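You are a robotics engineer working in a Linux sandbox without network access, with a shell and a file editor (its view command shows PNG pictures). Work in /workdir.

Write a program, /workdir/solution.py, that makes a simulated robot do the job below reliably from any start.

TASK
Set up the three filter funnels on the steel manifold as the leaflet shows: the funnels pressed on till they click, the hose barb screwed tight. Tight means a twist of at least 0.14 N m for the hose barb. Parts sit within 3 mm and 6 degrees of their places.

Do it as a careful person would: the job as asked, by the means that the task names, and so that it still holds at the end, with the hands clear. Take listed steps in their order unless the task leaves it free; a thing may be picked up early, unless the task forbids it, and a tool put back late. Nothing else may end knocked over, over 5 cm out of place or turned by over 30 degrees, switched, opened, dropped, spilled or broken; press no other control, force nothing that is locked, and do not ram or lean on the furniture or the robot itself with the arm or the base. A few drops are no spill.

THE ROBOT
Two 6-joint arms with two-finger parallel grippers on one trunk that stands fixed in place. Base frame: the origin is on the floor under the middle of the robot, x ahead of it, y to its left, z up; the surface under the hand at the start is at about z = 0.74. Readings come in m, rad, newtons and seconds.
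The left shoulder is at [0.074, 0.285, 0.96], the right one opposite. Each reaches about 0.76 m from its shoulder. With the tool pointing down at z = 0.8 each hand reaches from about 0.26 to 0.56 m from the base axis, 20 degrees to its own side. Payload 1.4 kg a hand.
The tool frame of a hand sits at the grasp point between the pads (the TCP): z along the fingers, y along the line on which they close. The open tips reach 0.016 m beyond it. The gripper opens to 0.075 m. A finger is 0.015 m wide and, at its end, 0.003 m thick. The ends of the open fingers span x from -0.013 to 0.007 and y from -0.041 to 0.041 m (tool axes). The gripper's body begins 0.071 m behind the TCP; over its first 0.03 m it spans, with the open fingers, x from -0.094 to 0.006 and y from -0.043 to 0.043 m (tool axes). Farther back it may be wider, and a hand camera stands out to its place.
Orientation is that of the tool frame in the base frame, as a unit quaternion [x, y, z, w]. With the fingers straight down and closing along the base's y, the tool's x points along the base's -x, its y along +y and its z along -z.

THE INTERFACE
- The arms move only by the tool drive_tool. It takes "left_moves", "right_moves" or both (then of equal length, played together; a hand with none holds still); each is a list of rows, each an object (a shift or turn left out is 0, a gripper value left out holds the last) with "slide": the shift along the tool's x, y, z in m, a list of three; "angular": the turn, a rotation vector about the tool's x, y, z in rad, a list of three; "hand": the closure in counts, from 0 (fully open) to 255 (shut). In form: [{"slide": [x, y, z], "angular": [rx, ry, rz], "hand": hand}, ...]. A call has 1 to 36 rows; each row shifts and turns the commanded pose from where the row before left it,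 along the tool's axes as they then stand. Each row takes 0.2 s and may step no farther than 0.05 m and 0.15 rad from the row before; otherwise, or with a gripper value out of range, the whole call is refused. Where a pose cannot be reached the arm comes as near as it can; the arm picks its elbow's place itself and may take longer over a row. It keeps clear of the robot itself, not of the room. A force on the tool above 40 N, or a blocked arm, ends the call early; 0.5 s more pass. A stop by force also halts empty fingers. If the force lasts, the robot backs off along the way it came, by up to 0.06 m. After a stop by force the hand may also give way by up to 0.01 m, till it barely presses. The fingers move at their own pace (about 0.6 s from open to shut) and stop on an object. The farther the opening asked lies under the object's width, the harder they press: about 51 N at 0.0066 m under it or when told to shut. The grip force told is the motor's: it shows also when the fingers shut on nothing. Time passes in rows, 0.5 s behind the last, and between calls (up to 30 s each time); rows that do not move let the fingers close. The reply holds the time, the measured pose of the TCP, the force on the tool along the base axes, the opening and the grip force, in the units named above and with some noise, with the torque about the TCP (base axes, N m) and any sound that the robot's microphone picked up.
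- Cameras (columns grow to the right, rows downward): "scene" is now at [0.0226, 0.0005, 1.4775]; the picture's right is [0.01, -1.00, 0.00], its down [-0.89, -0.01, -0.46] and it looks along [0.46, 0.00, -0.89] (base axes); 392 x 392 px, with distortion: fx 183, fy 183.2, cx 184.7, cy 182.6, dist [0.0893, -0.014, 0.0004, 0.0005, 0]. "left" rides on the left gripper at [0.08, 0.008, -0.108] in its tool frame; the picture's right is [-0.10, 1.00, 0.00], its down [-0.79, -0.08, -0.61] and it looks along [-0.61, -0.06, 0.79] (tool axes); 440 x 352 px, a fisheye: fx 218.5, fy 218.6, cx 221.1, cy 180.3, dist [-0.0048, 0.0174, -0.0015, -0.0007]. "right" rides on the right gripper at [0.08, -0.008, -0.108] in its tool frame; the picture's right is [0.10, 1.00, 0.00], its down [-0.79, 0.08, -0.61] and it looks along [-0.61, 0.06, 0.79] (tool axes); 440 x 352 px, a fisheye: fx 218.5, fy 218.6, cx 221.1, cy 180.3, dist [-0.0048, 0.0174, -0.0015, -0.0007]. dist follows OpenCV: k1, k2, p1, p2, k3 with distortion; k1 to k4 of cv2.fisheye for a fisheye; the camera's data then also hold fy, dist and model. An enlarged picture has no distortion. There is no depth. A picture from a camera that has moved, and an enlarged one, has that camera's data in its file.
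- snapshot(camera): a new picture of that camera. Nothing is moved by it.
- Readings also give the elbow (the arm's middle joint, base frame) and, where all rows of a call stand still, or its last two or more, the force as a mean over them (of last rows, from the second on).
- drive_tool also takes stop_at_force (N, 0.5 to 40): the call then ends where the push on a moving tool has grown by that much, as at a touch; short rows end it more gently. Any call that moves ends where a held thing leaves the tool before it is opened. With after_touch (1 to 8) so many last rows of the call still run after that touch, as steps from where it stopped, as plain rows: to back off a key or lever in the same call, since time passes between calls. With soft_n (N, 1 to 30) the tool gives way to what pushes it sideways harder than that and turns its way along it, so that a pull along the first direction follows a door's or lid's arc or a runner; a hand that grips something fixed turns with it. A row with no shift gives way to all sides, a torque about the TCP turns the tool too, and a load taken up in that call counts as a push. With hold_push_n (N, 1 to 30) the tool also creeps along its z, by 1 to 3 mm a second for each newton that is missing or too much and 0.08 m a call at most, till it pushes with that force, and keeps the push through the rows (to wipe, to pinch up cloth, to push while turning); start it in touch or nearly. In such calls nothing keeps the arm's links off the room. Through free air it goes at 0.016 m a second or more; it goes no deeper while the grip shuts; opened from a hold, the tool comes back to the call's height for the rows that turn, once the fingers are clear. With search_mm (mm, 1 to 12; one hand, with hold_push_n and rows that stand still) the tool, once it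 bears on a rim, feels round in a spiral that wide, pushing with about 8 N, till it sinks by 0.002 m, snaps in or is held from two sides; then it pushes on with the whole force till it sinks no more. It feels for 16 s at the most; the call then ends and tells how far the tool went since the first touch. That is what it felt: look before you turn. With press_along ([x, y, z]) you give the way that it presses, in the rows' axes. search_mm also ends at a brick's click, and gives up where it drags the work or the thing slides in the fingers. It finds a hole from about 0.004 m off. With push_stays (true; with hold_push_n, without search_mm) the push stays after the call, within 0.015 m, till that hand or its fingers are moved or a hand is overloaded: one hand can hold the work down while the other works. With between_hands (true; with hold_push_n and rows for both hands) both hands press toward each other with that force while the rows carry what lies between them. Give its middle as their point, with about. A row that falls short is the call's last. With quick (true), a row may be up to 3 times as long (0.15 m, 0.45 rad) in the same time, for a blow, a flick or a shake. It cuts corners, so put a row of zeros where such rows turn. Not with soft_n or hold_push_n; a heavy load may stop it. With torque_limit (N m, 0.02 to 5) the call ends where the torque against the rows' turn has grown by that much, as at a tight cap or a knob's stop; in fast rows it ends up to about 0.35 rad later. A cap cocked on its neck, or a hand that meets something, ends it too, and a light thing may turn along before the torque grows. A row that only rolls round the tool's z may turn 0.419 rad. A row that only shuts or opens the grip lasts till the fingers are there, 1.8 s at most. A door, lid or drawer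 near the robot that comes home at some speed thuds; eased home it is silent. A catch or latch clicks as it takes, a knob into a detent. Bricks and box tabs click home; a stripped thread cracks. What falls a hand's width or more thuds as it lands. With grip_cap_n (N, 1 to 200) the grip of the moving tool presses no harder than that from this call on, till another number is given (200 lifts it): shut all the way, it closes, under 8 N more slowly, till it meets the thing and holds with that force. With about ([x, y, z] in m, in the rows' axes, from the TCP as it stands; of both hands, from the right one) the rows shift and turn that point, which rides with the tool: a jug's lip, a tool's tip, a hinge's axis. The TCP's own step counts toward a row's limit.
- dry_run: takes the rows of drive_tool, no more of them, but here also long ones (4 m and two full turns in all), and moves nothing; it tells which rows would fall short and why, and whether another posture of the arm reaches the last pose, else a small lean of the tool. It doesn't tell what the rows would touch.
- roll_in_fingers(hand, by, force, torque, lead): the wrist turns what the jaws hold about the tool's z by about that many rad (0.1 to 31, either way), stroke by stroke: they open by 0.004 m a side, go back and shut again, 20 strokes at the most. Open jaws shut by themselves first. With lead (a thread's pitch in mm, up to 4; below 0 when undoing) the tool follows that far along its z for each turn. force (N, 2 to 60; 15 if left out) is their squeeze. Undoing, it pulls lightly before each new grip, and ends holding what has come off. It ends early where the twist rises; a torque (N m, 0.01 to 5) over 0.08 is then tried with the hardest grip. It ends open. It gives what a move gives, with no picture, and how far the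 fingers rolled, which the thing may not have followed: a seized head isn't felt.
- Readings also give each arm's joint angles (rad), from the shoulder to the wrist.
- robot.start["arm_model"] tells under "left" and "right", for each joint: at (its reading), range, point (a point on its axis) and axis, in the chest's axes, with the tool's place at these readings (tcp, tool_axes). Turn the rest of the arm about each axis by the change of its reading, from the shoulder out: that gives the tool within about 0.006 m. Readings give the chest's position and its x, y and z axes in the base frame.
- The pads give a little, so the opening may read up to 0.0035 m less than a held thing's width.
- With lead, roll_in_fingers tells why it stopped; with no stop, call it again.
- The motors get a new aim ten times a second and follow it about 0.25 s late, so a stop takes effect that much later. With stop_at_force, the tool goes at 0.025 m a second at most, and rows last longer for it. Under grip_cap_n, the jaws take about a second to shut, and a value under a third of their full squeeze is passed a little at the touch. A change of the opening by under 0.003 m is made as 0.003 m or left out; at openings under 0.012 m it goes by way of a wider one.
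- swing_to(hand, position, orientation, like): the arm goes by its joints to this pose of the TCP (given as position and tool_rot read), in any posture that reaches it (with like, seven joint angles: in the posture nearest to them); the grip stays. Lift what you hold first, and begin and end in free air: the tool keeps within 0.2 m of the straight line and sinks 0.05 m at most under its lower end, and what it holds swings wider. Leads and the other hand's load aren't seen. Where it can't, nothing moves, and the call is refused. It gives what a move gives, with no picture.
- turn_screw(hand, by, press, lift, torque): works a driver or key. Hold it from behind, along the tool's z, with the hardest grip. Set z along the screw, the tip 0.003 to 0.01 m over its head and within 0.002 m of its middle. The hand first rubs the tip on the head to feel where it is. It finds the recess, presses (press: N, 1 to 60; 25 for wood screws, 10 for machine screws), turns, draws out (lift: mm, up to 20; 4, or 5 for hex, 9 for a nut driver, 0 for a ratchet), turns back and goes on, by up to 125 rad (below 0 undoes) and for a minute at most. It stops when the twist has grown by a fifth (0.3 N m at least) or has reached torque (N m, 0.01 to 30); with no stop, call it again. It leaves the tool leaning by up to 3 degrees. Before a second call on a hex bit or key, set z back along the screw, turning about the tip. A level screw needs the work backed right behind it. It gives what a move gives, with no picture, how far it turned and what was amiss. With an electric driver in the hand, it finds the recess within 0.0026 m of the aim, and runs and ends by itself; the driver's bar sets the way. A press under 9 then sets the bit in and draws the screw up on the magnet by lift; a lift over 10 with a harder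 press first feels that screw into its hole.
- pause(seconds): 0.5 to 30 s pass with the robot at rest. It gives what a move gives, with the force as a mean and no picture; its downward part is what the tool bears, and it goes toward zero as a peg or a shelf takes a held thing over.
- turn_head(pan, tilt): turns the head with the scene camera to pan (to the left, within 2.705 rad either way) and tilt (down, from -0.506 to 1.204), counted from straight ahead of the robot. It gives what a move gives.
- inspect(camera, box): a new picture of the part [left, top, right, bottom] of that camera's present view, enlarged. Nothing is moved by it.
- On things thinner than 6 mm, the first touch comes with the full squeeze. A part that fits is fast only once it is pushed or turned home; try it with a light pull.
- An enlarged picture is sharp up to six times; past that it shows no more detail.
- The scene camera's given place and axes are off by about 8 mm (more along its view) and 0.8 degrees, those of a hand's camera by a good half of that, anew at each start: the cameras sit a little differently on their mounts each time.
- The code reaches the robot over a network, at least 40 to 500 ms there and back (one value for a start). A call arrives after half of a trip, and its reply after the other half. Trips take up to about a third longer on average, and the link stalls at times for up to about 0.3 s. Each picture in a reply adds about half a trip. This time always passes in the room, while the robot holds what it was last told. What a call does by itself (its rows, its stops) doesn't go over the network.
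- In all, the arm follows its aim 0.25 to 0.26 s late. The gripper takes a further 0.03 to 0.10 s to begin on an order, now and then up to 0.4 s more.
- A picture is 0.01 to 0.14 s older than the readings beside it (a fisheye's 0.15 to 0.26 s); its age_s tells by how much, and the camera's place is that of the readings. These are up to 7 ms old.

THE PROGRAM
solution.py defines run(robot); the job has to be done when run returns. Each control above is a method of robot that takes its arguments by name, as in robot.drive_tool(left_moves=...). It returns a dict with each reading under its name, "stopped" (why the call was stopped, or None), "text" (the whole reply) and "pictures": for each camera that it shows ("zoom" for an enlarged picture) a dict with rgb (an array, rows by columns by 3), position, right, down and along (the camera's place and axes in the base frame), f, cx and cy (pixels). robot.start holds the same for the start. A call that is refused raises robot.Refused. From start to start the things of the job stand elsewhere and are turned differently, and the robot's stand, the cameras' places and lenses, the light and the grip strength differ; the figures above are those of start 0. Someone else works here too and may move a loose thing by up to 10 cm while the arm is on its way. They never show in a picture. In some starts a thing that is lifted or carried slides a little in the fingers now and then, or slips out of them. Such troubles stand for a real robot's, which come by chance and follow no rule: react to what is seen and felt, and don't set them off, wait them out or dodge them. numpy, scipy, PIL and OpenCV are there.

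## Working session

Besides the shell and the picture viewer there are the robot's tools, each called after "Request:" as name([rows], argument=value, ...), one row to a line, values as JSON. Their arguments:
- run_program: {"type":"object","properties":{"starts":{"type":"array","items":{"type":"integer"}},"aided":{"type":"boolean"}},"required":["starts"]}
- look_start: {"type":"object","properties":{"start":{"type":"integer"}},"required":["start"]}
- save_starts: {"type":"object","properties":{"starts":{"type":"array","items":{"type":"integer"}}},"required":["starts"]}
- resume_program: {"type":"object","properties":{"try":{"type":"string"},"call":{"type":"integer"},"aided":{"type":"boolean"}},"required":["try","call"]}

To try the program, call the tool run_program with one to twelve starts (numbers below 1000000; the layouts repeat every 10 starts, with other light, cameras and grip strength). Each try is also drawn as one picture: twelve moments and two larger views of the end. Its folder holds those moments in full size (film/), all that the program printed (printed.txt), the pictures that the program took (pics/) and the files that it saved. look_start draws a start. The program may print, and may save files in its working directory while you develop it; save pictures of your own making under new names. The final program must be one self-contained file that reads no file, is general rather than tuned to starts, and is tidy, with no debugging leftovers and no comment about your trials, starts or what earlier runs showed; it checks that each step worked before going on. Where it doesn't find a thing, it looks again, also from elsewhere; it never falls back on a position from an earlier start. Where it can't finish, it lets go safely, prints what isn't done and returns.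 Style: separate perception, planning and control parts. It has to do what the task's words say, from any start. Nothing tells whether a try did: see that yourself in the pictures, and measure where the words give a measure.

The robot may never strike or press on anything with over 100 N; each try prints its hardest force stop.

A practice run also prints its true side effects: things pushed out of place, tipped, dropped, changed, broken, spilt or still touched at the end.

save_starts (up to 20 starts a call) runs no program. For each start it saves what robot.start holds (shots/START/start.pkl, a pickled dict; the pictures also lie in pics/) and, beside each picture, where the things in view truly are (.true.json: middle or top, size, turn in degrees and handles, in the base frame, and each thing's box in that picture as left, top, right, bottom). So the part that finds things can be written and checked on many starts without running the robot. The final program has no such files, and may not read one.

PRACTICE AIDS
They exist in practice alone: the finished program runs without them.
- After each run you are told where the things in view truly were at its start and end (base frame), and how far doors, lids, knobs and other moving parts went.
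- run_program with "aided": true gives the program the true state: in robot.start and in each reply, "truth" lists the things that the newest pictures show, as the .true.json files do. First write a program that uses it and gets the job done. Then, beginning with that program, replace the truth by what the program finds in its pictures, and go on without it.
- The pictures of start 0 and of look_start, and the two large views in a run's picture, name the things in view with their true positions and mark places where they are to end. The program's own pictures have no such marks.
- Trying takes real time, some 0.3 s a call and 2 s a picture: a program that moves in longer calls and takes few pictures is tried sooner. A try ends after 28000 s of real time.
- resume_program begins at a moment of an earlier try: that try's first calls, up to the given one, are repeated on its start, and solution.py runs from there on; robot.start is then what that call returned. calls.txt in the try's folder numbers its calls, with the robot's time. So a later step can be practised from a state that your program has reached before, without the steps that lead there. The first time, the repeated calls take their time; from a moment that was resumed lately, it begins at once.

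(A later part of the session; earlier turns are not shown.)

```bash
cd /workdir && cat src/e_world.py src/e_zeyes.py
```

```text
def surface_samples(kind, eye):
    """Points spread over the side of a part that eye sees, and the colour of each."""
    view = axis_frame(kind.shape.middle, kind.shape.middle - eye)
    steps = np.linspace(-1, 1, 12) * kind.shape.reach
    rays = carry(view, [(x, y, 0) for x in steps for y in steps]) - eye
    depths = np.array([pierce(cylinder, eye, eye + 2 * rays, -1 * MM) for cylinder in kind.shape.cylinders])
    colours = np.array([Picture.COLOURS.index(colour) if colour else -1 for colour in kind.paint])[depths.argmin(0)]
    hit = (depths.min(0) < 1) & (colours >= 0)
    return eye + 2 * rays[hit] * depths.min(0)[hit, None], colours[hit]


def resting(shape, tilt, yaw, spot):
    """The pose of a shape that lies with its middle over a spot on the floor."""
    T = spin(2, yaw) @ spin(1, tilt)
    return shifted(T, spot - level(carry(T, shape.middle)) - carry(T, shape.skin)[:, 2].min() * UP)


class Overhead(Picture):
    """The part of a picture round a spot, redrawn as if the camera looked straight down."""

    def __init__(self, picture, camera, spot, radius, pixel):
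        self.camera, self.spot, self.pixel = frame(camera[:3, 3], np.diag([1, -1, -1])), spot, pixel
        half = int(radius / pixel)
        steps = np.arange(-half, half + 1) * pixel
        plane = carry(inv(camera), spot + steps[:, None] * EX - steps[:, None, None] * EY)
        rgb = cv2.remap(picture.rgb, picture.project(plane).astype(np.float32), None, cv2.INTER_LINEAR,
                        borderMode=cv2.BORDER_REPLICATE)
        x, y, height = carry(inv(self.camera), spot) / pixel
        super().__init__(dict(rgb=rgb, f=height, cx=half - x, cy=half - y, position=camera[:3, 3],
                              right=EX, down=-EY, along=-UP))
        valid = picture.shows(picture.project(plane[::2, ::2])) & (plane[::2, ::2, 2] > 0)
        self.edges, self.tints = self.edge_maps(2) * valid, self.colour_maps()[:, ::2, ::2] * valid

    def likeness(self, shape, pose, reach, kind=None):
        """How well a shape fits here, for each shift of its pose by up to `reach` cells."""
        u, normals = Sighting(self, self.camera, shape, pose, spacing=6).project()
        score = slide_template(self.edges, direction_bins(normals), u / 2, reach) / max(len(u), 1)
        if kind:
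            points, colours = surface_samples(kind, carry(inv(pose), self.camera[:3, 3]))
            u = self.project(carry(inv(self.camera) @ pose, points))
            score = (score + 0.1) * (slide_template(self.tints, colours, u / 2, reach) / max(len(u), 1)) ** 2
        return score

    def search(self, shape, poses, radius, count, kind=None):
        """The best few fits, apart from each other, of these poses shifted by up to `radius`."""
        reach = int(radius / self.pixel / 2)
        scores = np.array([self.likeness(shape, pose, reach, kind) for pose in poses])
        best, found = scores.max(0), []
        for _ in range(count):
            row, column = np.unravel_index(best.argmax(), best.shape)
            pose = poses[scores[:, row, column].argmax()]
            scale = 2 * (self.camera[2, 3] - carry(pose, shape.middle)[2]) / self.f[0]
            found.append((best[row, column], shifted(pose, scale * np.array([column - reach, reach - row, 0]))))
            cv2.circle(best, (int(column), int(row)), int(0.7 * shape.reach / self.pixel), 0, -1)
        return found


def told_pose(reply, side):
    return frame(reply[side + "_position"], Rotation.from_quat(reply[side + "_tool_rot"]).as_matrix())


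class World:
    """All that is known of the room and the robot, kept up to date from pictures."""

    LEAST_EDGE_POINTS = 14

    def __init__(self, start):
        self.belief = belief = Belief()
        self.lenses = {name: Picture(data) for name, data in start["pictures"].items()}
        self.cameras = {"scene": Body(belief, self.lenses["scene"].told, doubt((6, 6, 10), 0.7))}
        self.tools, self.mounts = {}, {}
        for side in SIDES:
            arm, told = Arm(start["arm_model"][side], np.array(start["chest position"])), told_pose(start, side)
            self.tools[side] = Tool(belief, arm, told, start[side + "_width"])
            self.mounts[side] = inv(told) @ self.lenses[side].told
            self.cameras[side] = Body(belief, self.mounts[side], doubt((3.5, 3.5, 7), 0.4), self.tools[side])
        self.board, self.manifold = Thing(belief, board_shape()), Thing(belief, manifold_shape())
        self.parts = [Thing(belief, kind.shape, kind) for kind in STEPS for _ in kind.places]
        self.blanks = []   # spots at which a close look didn't show the part that was expected

    def things(self):
        return [thing for thing in [self.manifold, self.board] + self.parts if thing.state != "lost"]

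    def lost(self):
        return [thing for thing in [self.manifold, self.board] + self.parts if thing.state == "lost"]

    def loose(self):
        return [part for part in self.parts if part.state == "loose"]

    def assembly(self):
        """The manifold and the parts that are seated on it."""
        return [self.manifold] + [part for part in self.parts if part.state == "seated"]

    def stack(self, place):
        """The parts that are seated at a place on the manifold, from the bottom up."""
        return [part for part in self.parts if part.state == "seated" and abs(part.local[1, 3] - place) < 0.02]

    def vacancies(self, kind):
        """The places that still lack a part of this kind."""
        return [place for place in kind.places if kind not in [part.kind for part in self.stack(place)]]

    def seat(self, kind, place):
        """The pose of a part that sits on what is under it at a place."""
        pose = self.manifold.pose @ frame([0, place, kind.seat])
        for below in [part for part in self.stack(place) if part.kind.seat < kind.seat][-1:]:
            pose[:2, 3] = carry(below.pose, below.kind.height * UP)[:2]
        return pose

    def set_seated(self, part, place):
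        part.put(self.seat(part.kind, place), doubt(0.5, 0.5), self.manifold)
        part.state = "seated"

    def floor(self, point):
        """The spot on the board or on the table under a point."""
        board = self.board
        on_board = board.state != "lost" and (abs(carry(inv(board.pose), point)) < board.shape.high)[:2].all()
        return level(point) + (TABLE_HEIGHT + BOARD_THICKNESS * on_board) * UP

    def backdrop_distance(self, points):
        """How far points are from the wall and from the room that the leaflet takes up behind the board."""
        x, y, z = np.moveaxis(carry(inv(self.board.pose), points), -1, 0)
        before = (LEAFLET_FOOT - x) * np.cos(LEAFLET_LEAN) + z * np.sin(LEAFLET_LEAN)
        return np.minimum(np.maximum(before, abs(y) - LEAFLET_SIDE), WALL - x)

    def screens(self, name, body):
        """The shapes, with their poses, that may stand between a camera and a body."""
        solids = [(thing.shape, thing.pose) for thing in self.things() if thing not in (body, self.board)]
        for side, tool in self.tools.items():
            if tool is not body:
                solids += tool.solids(whole=side != name)
        eye = self.cameras[name].pose[:3, 3]
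        middles = np.array([carry(pose, shape.middle) for shape, pose in solids + [(body.shape, body.pose)]]) - eye
        reaches = np.array([shape.reach for shape, _ in solids] + [body.shape.reach]) / norm(middles, axis=1)
        spans = np.where(reaches < 1, np.arcsin(np.minimum(reaches, 1)), np.pi)
        apart = np.arccos(np.clip(unit(middles) @ unit(middles[-1]), -1, 1))
        return [solid for solid, near in zip(solids, apart < spans + spans[-1]) if near]

    def sight(self, name, picture, body):
        return Sighting(picture, self.cameras[name].pose, body.shape, body.pose, self.screens(name, body))

    def tint(self, name, picture, part, pose):
        """How well the colours in a picture agree with a part at this pose."""
        camera = self.cameras[name].pose
        points, colours = surface_samples(part.kind, carry(inv(pose), camera[:3, 3]))
        u = picture.project(carry(inv(camera) @ pose, points))
        seen = picture.shows(u) & unscreened(camera[:3, 3], carry(pose, points), self.screens(name, part))
        columns, rows = np.round(u[seen]).astype(int).T
        return picture.colour_maps()[colours[seen], rows, columns].mean() if seen.any() else 1.0

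    def fit(self, name, picture, bodies):
        """Fits together those of the bodies that a picture should show; None if there are none."""
        sightings = {body: self.sight(name, picture, body) for body in bodies}
        sightings = {body: s for body, s in sightings.items() if len(s.points) >= self.LEAST_EDGE_POINTS}
        if not sightings:
            return None
        camera = self.cameras[name].screws()
        B = np.vstack([adjoint(inv(body.pose)) @ (body.screws() - camera) for body in sightings])
        misfit = [doubt(0.15, 0.15 * MM / body.shape.reach / DEG) for body in sightings]
        fit = EdgeFit(list(sightings.values()), B @ self.belief.cov @ B.T + np.diag(np.concatenate(misfit) ** 2))
        fit.B, fit.share = B, np.mean([s.share for s in sightings.values()])
        return fit

    def accept(self, fit):
        self.belief.update(fit.B, fit.spread, fit.z, fit.information)

    def review(self, name, picture, thing):
        """Marks a thing as lost if a picture should show it clearly and doesn't."""
        if norm(thing.middle - self.cameras[name].pose[:3, 3]) < 0.33:
            fit = self.fit(name, picture, [thing])
            if fit and fit.share > 0.6 and fit.quality < 0.38:
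                thing.state = "lost"

    def haunts(self):
        """Spots round which to look for lost parts: where they were last, and all over the table."""
        return ([self.floor(part.middle) for part in self.lost() if part.seen],
                list(carry(self.board.pose, [(x, y, 0) for y in (0, -0.22, 0.22, -0.44, 0.44) for x in (0.12, -0.1)])))

    def sits(self, part, place):
        """Whether a part is where it belongs."""
        return part.near(self.seat(part.kind, place), 3 * MM, 5 * DEG)

    def find_fixtures(self, name, picture):
        """Looks for the board, and for the manifold on it, in a wide picture."""
        for thing, radius, pixel, ends in ((self.board, 0.3, 3 * MM, (0,)), (self.manifold, 0.15, 2 * MM, (0, 180))):
            if thing.state == "lost":
                guess = frame([0.47, 0, TABLE_HEIGHT + BOARD_THICKNESS]) if thing is self.board else self.board.pose
                view = Overhead(picture, self.cameras[name].pose, guess[:3, 3], radius + thing.shape.reach, pixel)
                poses = [guess @ spin(2, (yaw + end) * DEG) for yaw in range(-44, 45, 2) for end in ends]
                score, pose = view.search(thing.shape, poses, radius, 1)[0]
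                thing.put(pose, doubt((6, 6, 0.1), (0.03, 0.03, 1.5)))
                fit = self.fit(name, picture, [thing])
                if score < 0.3 or not fit or fit.quality < 0.45:
                    return False
                self.accept(fit)
                thing.state = "fixed"
        return True

    def rest_poses(self, kind, tilt, spot, turns):
        yaws = np.linspace(0, 2 * np.pi, turns if np.sin(tilt) > 0.01 else 1, endpoint=False)
        return [resting(kind.shape, tilt, yaw, self.floor(spot)) for yaw in yaws]

    def perches(self, kind, place):
        """The ways in which a part that fell on its seat may lie there, each with a bonus for being likely."""
        seat = self.seat(kind, place)
        rim = shifted(seat, kind.depth * UP)
        askew = [turned(shifted(seat, kind.depth / 2 * UP), tilt * DEG * heading(yaw * DEG), rim[:3, 3])
                 for tilt in (12, 30) for yaw in range(0, 360, 45)]
        return [(0.05, seat)] + [(0, pose) for pose in [rim, resting(kind.shape, np.pi, 0, rim[:3, 3])] + askew]

    def find_parts(self, name, tiles, radius):
        """Looks for the lost parts in tiles: pictures, each with the spot round which to look."""
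        views = [(picture, Overhead(picture, self.cameras[name].pose, self.floor(spot), radius + 0.05, MM))
                 for picture, spot in tiles]
        for kind in sorted(STEPS, key=lambda kind: -kind.radius):
            lost, guesses = [part for part in self.lost() if part.kind is kind], []
            for picture, view in views if lost else []:
                poses = [pose for tilt in kind.rests for pose in self.rest_poses(kind, tilt, view.spot, 12)]
                guesses += [(score, carry(pose, kind.shape.middle), picture, view)
                            for score, pose in view.search(kind.shape, poses, radius, 4, kind) if score > 0.1]
            for _, spot, picture, view in sorted(guesses, key=lambda guess: -guess[0])[:16]:
                if lost and self.gap(spot[None]) > 0.4 * kind.radius and self.backdrop_distance(spot) > -0.01:
                    least = 0.75 if any(norm(spot - blank) < 0.015 for blank in self.blanks) else 0.6
                    if self.confirm(name, picture, lost[-1], self.guesses(view, kind, spot), least, 5 * MM):
                        lost.pop()

    def gap(self, points):
        """How near some points come to the things on the table."""
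        return min(thing.shape.distance(carry(inv(thing.pose), points)).min()
                   for thing in self.things() if thing is not self.board)

    def guesses(self, view, kind, spot):
        """The ways in which a part may lie at a spot, each with a bonus for being likely."""
        found = []
        for rank, tilt in enumerate(kind.rests):
            poses = self.rest_poses(kind, tilt, spot, 24)
            for k in range(0, len(poses), 12):
                found.append((*view.search(kind.shape, poses[k:k + 12], 0.016, 1, kind)[0], rank))
        best = max(score for score, _, _ in found)
        return [(0.1 * score - 0.07 * rank, pose) for score, pose, rank in found if score > 0.5 * best]

    def confirm(self, name, picture, part, guesses, least=0.6, overlap=np.inf):
        """Tries some poses of a loose part and takes the best. If that isn't convincing, the part is lost."""
        part.state, before, sigma, fits = "lost", part.pose, doubt((4, 4, 3), 5), []
        for bonus, pose in guesses:
            part.put(pose, sigma)
            fit = self.fit(name, picture, [part])
            if fit:
                fits.append((fit.quality + bonus - 0.005 * fit.surprise, fit, pose))
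        if fits:
            _, fit, guess = max(fits, key=lambda fit: fit[0])
            part.put(guess, sigma)
            pose = guess @ twist(fit.z)
            if (fit.share > 0.65 and fit.quality > least and self.tint(name, picture, part, pose) > 0.55
                    and self.gap(carry(pose, part.shape.skin)) > -overlap):
                self.accept(fit)
                part.state, part.seen = "loose", True
                return True
        part.put(before, sigma)
        return False


class Eyes:
    """Takes pictures and hands them to the world."""

    MANIFOLD_SLIP, PART_SLIP = doubt((3, 3, 0), (0, 0, 1.2)), doubt(5, 8)

    def __init__(self, robot, world):
        self.robot, self.world = robot, world

    def shoot(self, name, points=None, margin=0.012):
        """An enlarged picture of some points, or a wide one if there are none in view."""
        world, picture = self.world, None
        if points is not None:
            lens, ahead = world.lenses[name], carry(inv(world.cameras[name].pose), points)
            u = lens.project(ahead)
            half = max(np.ptp(u, axis=0).max() / 2 + margin * lens.f[0] / norm(ahead, axis=1).mean(), lens.size[0] / 12)
            box = np.clip((u.min(0) + u.max(0)) / 2 + [[-half], [half]], 0, lens.size).round().astype(int)
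            if (box[1] - box[0]).min() > 0.6 * half:
                picture = Picture(self.robot.inspect(camera=name, box=box.ravel().tolist())["pictures"]["zoom"])
        picture = picture or Picture(self.robot.snapshot(camera=name)["pictures"][name])
        if name in SIDES:
            tool = world.tools[name]
            tool.follow(tool.arm.joints(picture.told @ inv(world.mounts[name])))
        return picture

    def track(self, name, picture, bodies, slip=None, least=0.55):
        """Corrects the world by where a picture shows some bodies. Tells whether it does show them.

        The first of them may have shifted by `slip` or a few times that, if this explains the picture better.
        """
        world = self.world
        fit = world.fit(name, picture, bodies)
        for scale, enough, gain in ((1, 0.85, 0.04), (3.5, 0.62, 0.15)):
            if fit and fit.quality < enough and slip is not None:
                known = world.belief.cov.copy()
                bodies[0].loosen(scale * slip)
                wider = world.fit(name, picture, bodies)
                if wider.quality > max(fit.quality + gain, least):
                    fit = wider
                else:
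                    world.belief.cov = known
        if not fit or fit.quality < least:
            return False
        if bodies[0] in world.parts and world.tint(name, picture, bodies[0], bodies[0].pose @ twist(fit.z[:6])) < 0.4:
            return False
        world.accept(fit)
        return True

    def glance(self, side):
        """Finds where a hand is from all that its camera sees, and notes what is gone. Tells whether all fits."""
        world, picture = self.world, self.shoot(side)
        for part in world.loose():
            part.loosen(doubt((0.7, 0.7, 0.1), 0.7))
        self.track(side, picture, world.assembly() + [world.board] + world.loose())
        for part in world.loose():
            world.review(side, picture, part)
        if not self.track(side, picture, world.assembly(), self.MANIFOLD_SLIP):
            world.review(side, picture, world.manifold)
        return self.track(side, picture, world.assembly() + [world.board] + world.loose())

    def examine(self, side, part):
        """Takes a close look at a loose part, which is lost if it isn't there."""
        world, pose, spot = self.world, part.pose, part.middle
        picture = self.shoot(side, carry(pose, part.shape.skin), 0.018)
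        if world.confirm(side, picture, part, [(0, pose)], 0.75) and part.near(pose, 3 * MM, 5 * DEG):
            return True
        others = [(0, other) for tilt in part.kind.rests for other in world.rest_poses(part.kind, tilt, spot, 16)]
        seen = world.confirm(side, picture, part, [(0.03, pose)] + others)
        if not seen:
            world.blanks.append(spot)
        return seen

    def watch(self, side, part, place=None):
        """Looks at a part, if so asked together with its seat. Tells whether the part was seen."""
        world = self.world
        seats = [] if place is None else [shifted(world.seat(part.kind, place), -0.015 * UP)]
        picture = self.shoot(side, np.vstack([carry(pose, part.shape.skin) for pose in [part.pose] + seats]))
        if seats and not self.track(side, picture, world.assembly(), self.MANIFOLD_SLIP):
            fit = world.fit(side, picture, world.assembly())
            if fit and fit.quality < 0.4:
                world.manifold.state = "lost"
                raise Stuck("the manifold is no longer where it was")
        if part.state != "seated":
            part.loosen(doubt(1.5, 2))
        # In front of something of its own colour, half of a part's outline may not show.
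        return self.track(side, picture, [part], self.PART_SLIP, 0.43)

    def survey(self):
        """Looks over the table with the head camera for what is lost."""
        world = self.world
        if not world.find_fixtures("scene", self.shoot("scene")):
            return
        for spots in world.haunts():
            tiles = [(self.shoot("scene", [spot], 0.15), spot) for spot in spots if world.lost()]
            for picture, _ in tiles:
                self.track("scene", picture, [world.manifold, world.board])
            world.find_parts("scene", tiles, 0.125)

    def survey_seats(self, part):
        """Looks with the head camera whether a lost part has fallen on one of its seats."""
        world = self.world
        for place in world.vacancies(part.kind):
            if part.state == "lost":
                picture = self.shoot("scene", [world.seat(part.kind, place)[:3, 3]], 0.12)
                self.track("scene", picture, world.assembly())
                world.confirm("scene", picture, part, world.perches(part.kind, place), 0.7)
```

```bash
cd /workdir && cat src/f_plan.py src/g_ctrl.py
```

```text
# ----------------------------------------------------------------------------
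# Planning
# ----------------------------------------------------------------------------
def filled_in(corners):
    """Postures that lie close together along a chain of postures."""
    return np.vstack([np.linspace(a, b, 2 + int(abs(b - a).max() / 0.04)) for a, b in zip(corners, corners[1:])])


class Planner:
    """Chooses grips, resting places and paths from what the world knows."""

    TURNS = spin(2, np.arange(0, 360, 7.5) * DEG)
    # How much wider than a part the fingers open, the least freedom that they then need, and the cost.
    GAPES = ((18 * MM, 1, 0), (7 * MM, 1, 1), (4 * MM, 0, 14))
    TUCKS = ((0.3, 1.3, 1.2, 0, 0), (0, 1.5, 1.2, 0, 0))   # postures, but for the swivel, that clear all on the table
    LANE = -0.03   # across the board, from its middle: midway between the table's edge and the manifold's back
    RESTAGING_COST = 3
    STROKE_OPENING = 42 * MM

    def __init__(self, world):
        self.world, self.snags = world, {side: [] for side in SIDES}

    def freedom(self, side, q, width, part=None, carried=None, margin=MM):
        """For each posture, the least clearance of the hand as a multiple of what it needs.

        `part` is no obstacle; with `carried`, its pose in the tool frame, it moves along.
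        """
        world, tool = self.world, self.world.tools[side]
        solids = [(shape, end * width / 2 * EY) for end, shape in FINGERS.items()] + [(PALM, np.zeros(3))]
        skin = np.vstack([shape.skin + at for shape, at in solids]
                         + ([] if carried is None else [carry(carried, part.shape.skin)]))

        def need(points):
            return margin + 0.045 * np.hypot(points[..., 0], points[..., 2] - 10 * MM)

        T = tool.poses(q)
        points, needs = skin @ T[:, :3, :3].transpose(0, 2, 1) + T[:, None, :3, 3], need(skin)
        gaps = np.minimum(points[..., 2] - TABLE_HEIGHT, world.backdrop_distance(points))
        wrists, free = tool.arm.knuckles(q)[:, 2:], np.full(len(q), 9.0)
        for thing in world.things():
            if thing is part:
                continue
            back, hull = inv(thing.pose), carry(thing.pose, thing.shape.skin)
            give = 2 * MM if thing.state == "loose" else 0
            near = points[..., 2] < hull[:, 2].max() + 0.03
            near[near] = ((points[near] > hull.min(0) - 0.03) & (points[near] < hull.max(0) + 0.03)).all(-1)
            gaps[near] = np.minimum(gaps[near], thing.shape.distance(carry(back, points[near])) + give)
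            wrist_gaps = thing.shape.distance(carry(back, wrists.reshape(-1, 3))).reshape(-1, 2).min(1)
            free = np.minimum(free, (wrist_gaps - 0.05) / (margin + 0.01))
            close = near.any(1)
            if close.any() and thing is not world.board:
                inside = (hull - T[close, None, :3, 3]) @ T[close, :3, :3]
                pokes = np.full(inside.shape[:2], 1.0)
                for shape, at in solids:
                    near = ((inside > shape.low + at - 0.02) & (inside < shape.high + at + 0.02)).all(-1)
                    pokes[near] = np.minimum(pokes[near], shape.distance(inside[near] - at) + give)
                free[close] = np.minimum(free[close], (pokes / need(inside)).min(1))
        return np.minimum(free, (gaps / needs).min(1))

    def strain(self, side, q):
        """The cost of postures: high near the arm's limits and where a step has failed, endless beyond the limits."""
        arm = self.world.tools[side].arm
        room = np.array(arm.room(q))
        room[room > 0] = np.minimum(room[room > 0], 8 * arm.clearance(q[room > 0]))
        stretch = ramp(-q[..., 2], -0.95, -0.2)
        cost = 2 * ramp(-room, -0.3, 0) ** 2 + 4 * stretch ** 2 + 0.8 * q[..., 4] ** 2 + 0.1 * q[..., 5] ** 2
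        for snag in self.snags[side]:
            cost += ramp(-norm(q - snag, axis=-1), -0.9, -0.2)
        return np.where((room > 0.04) & (abs(q[..., 4]) < 1.15), cost, np.inf)

    def holds(self, side, part, pose, locals_, width, push=0.0):
        """For each pose in the tool frame: cost, tool pose and opening of the best way to hold a part at a pose."""
        tool = self.world.tools[side]
        T = pose @ self.TURNS @ np.linalg.inv(locals_)[:, None]
        costs, extra, openings = np.full((3, *T.shape[:2]), np.inf)
        clear = (T[..., 2, :3] @ hand_corners(width).T).min(-1) + T[..., 2, 3] > TABLE_HEIGHT
        q = np.zeros((*clear.shape, 6))
        q[clear] = tool.joints(T[clear])
        raised, pressing = tool.joints(shifted(T[clear], 0.05 * UP)), q[clear] + tool.lean(q[clear], push, pose[:3, 3])
        lag = tool.arm.lag(q[clear], pressing) / Arm.MOST_LAG
        costs[clear] = (self.strain(side, np.array([q[clear], raised, pressing])).mean(0)
                        + np.where(lag < 1, 3 * ramp(lag, 0.6, 1) ** 2, np.inf))
        for gape, least, price in self.GAPES:
            todo, opening = costs + price < (costs + extra).min(1, keepdims=True), min(width + gape, FULL_OPENING)
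            if todo.any():
                free = self.freedom(side, q[todo], opening, part)
                cost = np.where(free > least, price + 2 * ramp(-free, -3.5, -least) ** 2, np.inf)
                openings[todo] = np.where(cost < extra[todo], opening, openings[todo])
                extra[todo] = np.minimum(cost, extra[todo])
        best = np.arange(len(T)), (costs + extra).argmin(1)
        return (costs + extra)[best], T[best], openings[best]

    def options(self, part, pose, push=0.0):
        """The cost of each grip on a part at a pose, with a row for each hand."""
        grips_ = np.array(part.kind.grips)
        widths = np.array([grip.width for grip in grips_])
        costs = np.zeros((len(SIDES), len(grips_)))
        for (row, side), width in itertools.product(enumerate(SIDES), set(widths)):
            some = widths == width
            costs[row, some] = self.holds(side, part, pose, [grip.local for grip in grips_[some]], width, push)[0]
        return costs + [grip.cost / 2 for grip in grips_]

    def hemmed_in(self, points):
        """Which points a hand can hardly get at once the funnels stand."""
        x, y, _ = (points - self.world.manifold.pose[:3, 3]).T
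        return (x > -0.06) & (abs(y) < 0.16)

    def early_fetch(self):
        """A part to fetch before the work begins: one that may roll off the table, or one that would get hemmed in."""
        board, loose = self.world.board, [part for part in self.world.loose() if part.fetches < 3]
        rolling = [part for part in loose if part.kind is FUNNEL and abs(part.pose[2, 2]) < 0.5
                   and carry(inv(board.pose), part.middle)[0] < board.shape.low[0] + 0.012]
        hemmed = [part for part in loose if part.kind in (LID, BARB) and self.hemmed_in(part.middle)]
        return next(iter(rolling + hemmed), None)

    def stages(self, part):
        """Ways to leave a part on a free spot of the board: (cost, its pose when let go, its pose at rest)."""
        world, kind, board = self.world, part.kind, self.world.board
        xs, ys = (np.arange(-edge, edge, 0.02) for edge in board.shape.high[:2] - part.shape.reach - 0.01)
        grid = np.array([(x, y, 0) for x in xs for y in ys])
        spots = carry(board.pose, grid)
        others = [carry(thing.pose, thing.shape.skin) for thing in world.things() if thing not in (part, board)]
        others = np.vstack(others + [carry(board.pose, board.shape.skin[board.shape.skin[:, 2] > MM])])
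        room = norm(spots[:, None, :2] - others[:, :2], axis=-1).min(1) - part.shape.reach
        costs = ramp(-room, -0.05, 0) ** 2 + abs(spots[:, 1]) + 0.3 * ramp(abs(grid[:, 0]), 0.07, 0.13)
        costs[(room < 0.008) | self.hemmed_in(spots)] = np.inf
        for _ in range(12):
            spot, cost = spots[costs.argmin()], costs.min()
            costs[norm(spots - spot, axis=1) < 0.06] = np.inf
            for tilt in kind.stands:
                yield from ((cost, pose, pose) for pose in world.rest_poses(kind, tilt, spot, 8))
            for pose, rest in zip(*[world.rest_poses(kind, tilt * DEG, spot, 8) for tilt in kind.topple or ()]):
                yield from ((cost + 3 + 100 * drop, shifted(pose, drop * UP), rest) for drop in (0.002, 0.02, 0.042))

    def next_task(self):
        """The next kind of part and its place: in the leaflet's order, and from the far end of the manifold."""
        world = self.world
        for kind in STEPS:
            places = world.vacancies(kind)
            if places:
                waiting = [part.middle for part in world.parts if part.kind is kind and part.state != "seated"]
                return kind, max(places, key=lambda place: norm(world.seat(kind, place)[:3, 3] - np.mean(waiting, 0)))
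        return None

    def fitting(self, part, seat):
        """The cost of each grip for fitting a part into its seat, with a row for each hand."""
        kind = part.kind
        costs = self.options(part, seat, push=kind.push) + [np.inf if grip.spare else 0 for grip in kind.grips]
        if kind is not BARB:
            return costs + [0.4 * ((grip.pitch / DEG - 15) / 40) ** 2 for grip in kind.grips]
        sweeps = np.array([[self.stroke(side, part, seat, grip.local)[1] if grip.pitch > 0 and cost < np.inf else 0
                            for grip, cost in zip(kind.grips, row)] for side, row in zip(SIDES, costs)])
        return np.where(sweeps > 0.5 * sweeps.max(), 6 * (1 - sweeps / max(sweeps.max(), DEG)), np.inf)

    def route(self, parts, seat, direct=True):
        """Picks the part to bring to a seat: (part, hand, grip, where to put it down first or None)."""
        goal = self.fitting(parts[0], seat)
        starts = {part: self.options(part, part.pose) for part in parts}
        plans = [(start + (goal if direct else np.inf), part, None) for part, start in starts.items()]
        for part, start in sorted(starts.items(), key=lambda item: item[1].min()):
            if self.RESTAGING_COST + start.min() + goal.min() < min(plan[0].min() for plan in plans):
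                plans += [(start + onward, part, stage) for onward, stage in self.detours(part, goal)]
        costs, part, stage = min(plans, key=lambda plan: plan[0].min())
        if costs.min() == np.inf:
            raise Stuck(f"no way was found to bring a {part.kind.name} to its place")
        row, column = np.unravel_index(costs.argmin(), costs.shape)
        return part, list(SIDES)[row], part.kind.grips[column], stage

    def detours(self, part, goal):
        """For each stage, what it costs with each grip to go there and on to the goal, with one more stage at most."""
        upright, stages, detours = part.pose[2, 2] > 0.2, [], []
        for cost, pose, rest in self.stages(part):
            if pose is rest or not upright:
                put = self.options(part, pose)
                take = put if pose is rest or put.min() == np.inf else self.options(part, rest)
                stages.append((self.RESTAGING_COST + cost + put, take, pose))
        for _ in range(2):
            detours += [(put + (take + goal).min(), pose) for put, take, pose in stages]
            goal = np.min([onward for onward, _ in detours], 0)
        return detours

    def refuge(self, side, part, width):
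        """The easiest stage for a part as it sits in the fingers."""
        stages = [(cost + self.holds(side, part, pose, [part.local], width)[0][0], pose)
                  for cost, pose, _ in self.stages(part)]
        return min(stages, key=lambda stage: stage[0])[1]

    def lowest(self, side, part):
        """The lowest free posture straight under a hand that holds a part."""
        tool = self.world.tools[side]
        poses = np.array([shifted(tool.pose, -drop * UP) for drop in np.arange(0, 0.4, 4 * MM)])
        q = tool.arm.within(tool.joints(poses))
        free = self.freedom(side, q[1:], tool.width, part, part.local) > 0
        return q[np.append(free, False).argmin()]

    def viewpoint(self, point):
        """A hand and a pose from which its camera looks down at a point."""
        cameras = np.array([frame(point) @ self.TURNS[::2] @ spin(0, np.pi + lean * DEG) @ frame(-distance * UP)
                            for lean in (-15, 0, 15, 30, 45, 60) for distance in (0.22, 0.28, 0.34)]).reshape(-1, 4, 4)
        views = []
        for side in SIDES:
            poses = cameras @ inv(self.world.mounts[side])
            q = self.world.tools[side].joints(poses)
            costs = self.strain(side, q) + 8 * norm(cameras[:, :3, 3] - point - 0.22 * UP, axis=1)
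            costs[self.freedom(side, q, FULL_OPENING, margin=0.03) < 1] = np.inf
            views.append((costs.min(), side, poses[costs.argmin()]))
        cost, side, pose = min(views, key=lambda view: view[0])
        return (side, pose) if cost < np.inf else (None, None)

    def hold(self, side, part, pose, local, width, push=0.0):
        """The tool pose and the opening for taking or leaving a part at a pose."""
        costs, poses, openings = self.holds(side, part, pose, [local], width, push)
        if costs[0] == np.inf:
            raise Stuck(f"the {side} hand has no room to hold the {part.kind.name} there")
        return poses[0], openings[0]

    def stroke(self, side, part, pose, local):
        """The longest free clockwise sweep of a hand round a part's axis: (first tool pose, angle)."""
        T = pose @ self.TURNS[::-1] @ inv(local)
        q = self.world.tools[side].joints(T)
        free = self.strain(side, q) < 2
        if free.any():
            free[free] = self.freedom(side, q[free], self.STROKE_OPENING, part) > 1.6
        free, q = np.tile(free, 2), np.tile(q, (2, 1))
        linked = free[1:] & free[:-1] & (abs(np.diff(q, axis=0)).max(1) < 0.5)
        steps = [np.append(linked[k:], False).argmin() for k in range(len(T))]
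        return T[np.argmax(steps)], max(steps) * 2 * np.pi / len(T)

    def standoff(self, side, pose, width, part):
        """The tool pose from which open fingers reach a part best, or to which they leave it."""
        tool = self.world.tools[side]
        up = unit(UP - pose[2, 1] * pose[:3, 1])
        best = (-np.inf, None)
        for back in (0, 0.4, 1, 3):
            wanted = shifted(pose, 0.06 * unit(up - back * pose[:3, 2]))
            q = np.linspace(tool.joints(pose), tool.arm.within(tool.joints(wanted), 0.05), 5)[1:]
            reached = tool.poses(q[-1])
            cost = 0.2 * back + min(self.strain(side, q[-1]), 9) + norm((reached - wanted)[:3, 3]) / (3 * MM)
            free = min(self.freedom(side, q, width, part).min(), 4) + min(self.freedom(side, q, width).min(), 1)
            best = max(best, (free - cost, reached), key=lambda way: way[0])
        return best[1]

    def ways(self, tool, goal):
        """Chains of postures from a hand's present one to a goal: ever higher, and drawn in on the way."""
        ends = tool.poses(np.array([tool.q, goal]))
        far = norm(level((ends[1] - ends[0])[:3, 3])) > 0.04
        lowest = 0.22 if self.world.lost() else 0.13 if far else 0
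        for height in [TABLE_HEIGHT + height for height in (0, 0.13, 0.17, 0.22, 0.27, 0.33) if height >= lowest]:
            lifted = np.array([shifted(T, max(height - T[2, 3], 0) * UP) for T in ends])
            first, last = tool.arm.within(tool.joints(lifted))
            yield [tool.q, first, last, goal]
            for bend in (0, -0.06, 0.06) if far else ():
                middle = frame(lifted[:, :3, 3].mean(0) + bend * EX, tool.poses((first + last) / 2)[:3, :3])
                yield [tool.q, first, tool.arm.within(tool.joints(middle)), last, goal]
        for rise, tuck in itertools.product((0.03, 0.08, 0), self.TUCKS):
            first, last = tool.arm.within(tool.joints(shifted(ends, rise * UP)))
            yield [tool.q, first, np.append(first[0], tuck), np.append(last[0], tuck), last, goal]

    def hazard(self, side, chains, width, part):
        """The cost of carrying a part along each of some chains of postures.

        It is high where the hand comes close to something, and where a part that slips would fall far,
        roll off the table or land behind the manifold.
        """
        steps = np.diff(chains, axis=1)
        q = (chains[:, :-1, None] + np.arange(0.05, 1, 0.1)[:, None] * steps[:, :, None]).reshape(-1, 6)
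        T = inv(self.world.board.pose) @ self.world.tools[side].poses(q) @ part.local
        fall = (T[:, 2, :3] @ part.shape.skin.T).min(1) + T[:, 2, 3]
        astray = ((T[:, 0, 3] - self.LANE) / 0.1) ** 2
        free = self.freedom(side, q, width, part, part.local, 0.022)
        free = np.minimum(free, fall / (0.1 if self.world.lost() else 0.03))
        rates = 0.02 + fall * (1 + astray) + 2 * np.maximum(1 - free, 0) + 0.01 * np.minimum(self.strain(side, q), 99)
        return (rates.reshape(*steps.shape[:2], -1).mean(2) * norm(steps, axis=2)).sum(1)

    def lowered(self, side, corners, width, part):
        """Bends a chain of postures, corner by corner, into a less hazardous one."""
        tool, chance, way = self.world.tools[side], np.random.default_rng(0), filled_in(corners)
        chain = way[np.linspace(0, len(way) - 1, 6).astype(int)]
        for spread, k in itertools.product(np.linspace(0.05, 0.012, 7), range(1, len(chain) - 1)):
            trials = np.tile(chain[k - 1:k + 2], (9, 1, 1))
            blends = tool.poses(chance.dirichlet((0.3, 1.5, 0.3), 8) @ trials[0])
            trials[1:, 1] = tool.arm.within(tool.joints(shifted(blends, chance.normal(0, spread, (8, 3)))))
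            chain[k] = trials[self.hazard(side, trials, width, part).argmin(), 1]
        return list(chain)

    def path(self, side, goal, width, part=None):
        """Postures that lead the hand, and the part in it, freely from where it is to a goal posture."""
        tool, best = self.world.tools[side], (-np.inf, None)

        def freedom(way):
            if tool.arm.clearance(way).min() <= min(2 * MM, tool.arm.clearance(tool.q) - MM):
                return -np.inf
            return self.freedom(side, way, width, part, part and part.local, 0.014).min()

        enough = np.clip(0.95 * freedom(np.array([tool.q, goal])), -1, 1)
        for corners in self.ways(tool, goal):
            best = max(best, (freedom(filled_in(corners)), corners), key=lambda way: way[0])
            if best[0] >= enough:
                break
        free, corners = best
        if free < min(0.15, enough - 0.1):
            self.snags[side].append(goal)
            raise Stuck(f"the {side} hand has no free path")
        if part and abs(goal - tool.q).max() > 0.2:
            low = self.lowered(side, corners, width, part)
            corners = low if freedom(filled_in(low)) >= min(free, enough) else corners
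        return corners[1:]


# ----------------------------------------------------------------------------
# Control
# ----------------------------------------------------------------------------
class Hand:
    """Drives one arm. Its joints are soft and stick, so they stay somewhat behind their aim."""

    ROWS, ROW_SHIFT, ROW_TURN = 36, 0.045, 0.14
    FRICTION = np.array([4, 5.5, 7, 6.5, 8, 8]) * 1e-3   # how far a moving joint trails its aim
    SHAKE = np.outer([2.8, -2.4, 2, -1.6, 1.3, -1, 0.7, -0.4, 0], FRICTION * (1, 1, 1, -1, 1, 1))

    def __init__(self, robot, world, side):
        self.robot, self.side, self.tool = robot, side, world.tools[side]
        self.arm, self.aim, self.adrift = self.tool.arm, self.tool.q, False
        self.part, self.grip, self.reply, self.heard, self.calibrated = None, None, robot.start, "", False
        sign = SIDES[side]
        self.aside = self.arm.joints(frame([0.16, 0.56 * sign, 0.97]) @ spin(2, 69 * DEG * sign) @ spin(1, np.pi))

    def drive(self, aims, rest=0, opening=None, **options):
        """Sends joint aims, one a row, and then rests for some rows."""
        aims = np.vstack([self.aim, *aims])
        poses = self.arm.pose(aims)
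        steps = [untwist(inv(a) @ b) for a, b in zip(poses, poses[1:])] + [np.zeros(6)] * rest
        rows = [{"slide": step[:3].tolist(), "angular": step[3:].tolist()} for step in steps]
        if opening is not None:
            rows[0]["hand"] = int(round(255 * (1 - min(opening / FULL_OPENING, 1))))
        for first in range(0, len(rows), self.ROWS):
            options[self.side + "_moves"] = rows[first:first + self.ROWS]
            reply = self.reply = self.robot.drive_tool(**options)
            self.tool.follow(self.arm.joints(told_pose(reply, self.side)))
            self.tool.width = reply[self.side + "_width"]
            self.heard += str(reply.get("heard", ""))
            for reason in [reply["stopped"]] + [line for line in reply["text"].splitlines() if "out of reach" in line]:
                if reason:
                    self.aim, self.adrift = self.tool.q, True
                    raise Stuck(f"the {self.side} arm stopped short: {reason}")
        self.aim = aims[-1]

    def glide(self, start, end, pace=1.0):
        """Aims from one posture to another that begin and end gently."""
        poses = self.arm.pose(np.linspace(start, end, 9))
        steps = np.array([untwist(inv(a) @ b) for a, b in zip(poses, poses[1:])])
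        shift, turn = norm(steps.reshape(-1, 2, 3), axis=2).max(0)
        rows = len(steps) * max(shift / self.ROW_SHIFT, turn / self.ROW_TURN)
        shares = np.cumsum([0.5] + [1] * int(rows / pace + 0.2) + [0.4])
        return list(start + np.outer(shares / shares[-1], end - start))

    def move(self, corners, pace=1.0, rest=1, **options):
        """Aims at one posture after another in free air."""
        aims = [self.aim]
        for corner in corners:
            if abs(corner - aims[-1]).max() > 0.025 or corner is corners[-1]:
                aims += self.glide(aims[-1], self.arm.within(corner), pace)
        self.drive(aims[1:], rest, **options)

    def lean(self, q, force=0.0):
        """The aim at which the hand, in posture q, bears its part and presses it straight down."""
        if self.part is None:
            return q
        return q + self.tool.lean(q, force - self.part.kind.weight, (self.tool.poses(q) @ self.part.local)[:3, 3])

    def settle(self, pose, pace=0.25, **options):
        """Goes to a pose close by and shakes the joints free. Returns by how much they still miss it."""
        goal = self.arm.within(self.tool.joints(pose))
        aim = self.lean(goal)
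        self.drive(self.glide(self.aim, aim, pace) + list(aim + self.SHAKE), 1, **options)
        return self.tool.q - goal

    def hover(self, pose, **options):
        """Settles in free air. What the joints then still miss is learnt as an error of the aim."""
        for _ in range(3):
            miss = self.settle(pose, **options)
            self.aim = self.aim + 0.4 * np.clip(miss, -2 * self.FRICTION, 2 * self.FRICTION)
            if norm((self.tool.pose - pose)[:3, 3]) < 2 * MM:
                break

    def realign(self):
        """Learns the aim anew in free air, after a stop has shifted it."""
        aim = self.arm.within(self.tool.joints(shifted(self.tool.pose, 0.03 * UP)), 0.2)
        self.drive(self.glide(self.aim, aim) + list(aim + self.SHAKE), 2)
        self.aim, self.adrift = self.lean(self.tool.q), False

    def press(self, force):
        """Presses the part straight down from where it is, giving way to all sides. A hard press is a short one."""
        q = self.tool.q
        stiffness = 25 / self.arm.lag(q, self.lean(q, 25))
        peak, lasting = (self.lean(q, min(force, lag * stiffness)) for lag in (Arm.MOST_LAG, Arm.MOST_LASTING_LAG))
        self.drive(self.glide(self.aim, peak, 0.5) + [peak] * 2 + self.glide(peak, lasting))

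    def trace(self, poses, force=0.0):
        """Aims that take the hand through some poses that lie close together."""
        aims = [self.lean(q, force) for q in self.arm.within(self.tool.joints(poses))]
        return self.glide(self.aim, aims[0]) + aims[1:]

    def rub(self, pose, radius):
        """Rubs the part lightly on a rim, in a spiral that closes in on a pose, so that it finds the hole."""
        spiral = [shifted(pose, radius * np.sqrt(1 - k / 26) * heading(k * 50 * DEG)) for k in range(27)]
        self.drive(self.trace(np.array(spiral), 1.5), 1)

    def shut(self, force):
        self.drive([], 2, 0, grip_cap_n=force)

    def open(self, width):
        self.drive([], 2, width)

    def spans(self, grip):
        """Whether the fingers are as far apart as in a grip; the pads give a little."""
        return abs(self.tool.width + MM - grip.width) < 3.5 * MM

    def torque(self):
        """The torque on the hand about the upright through the part that it holds."""
        lever = (self.tool.pose - self.part.pose)[:3, 3]
        return (self.reply[self.side + "_moment"] + np.cross(lever, self.reply[self.side + "_ft_force"]))[2]

    def parked(self):
        return abs(self.aside - self.tool.q).max() < 0.1

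    def clicked(self):
        return "snap" in self.heard or "click" in self.heard
```

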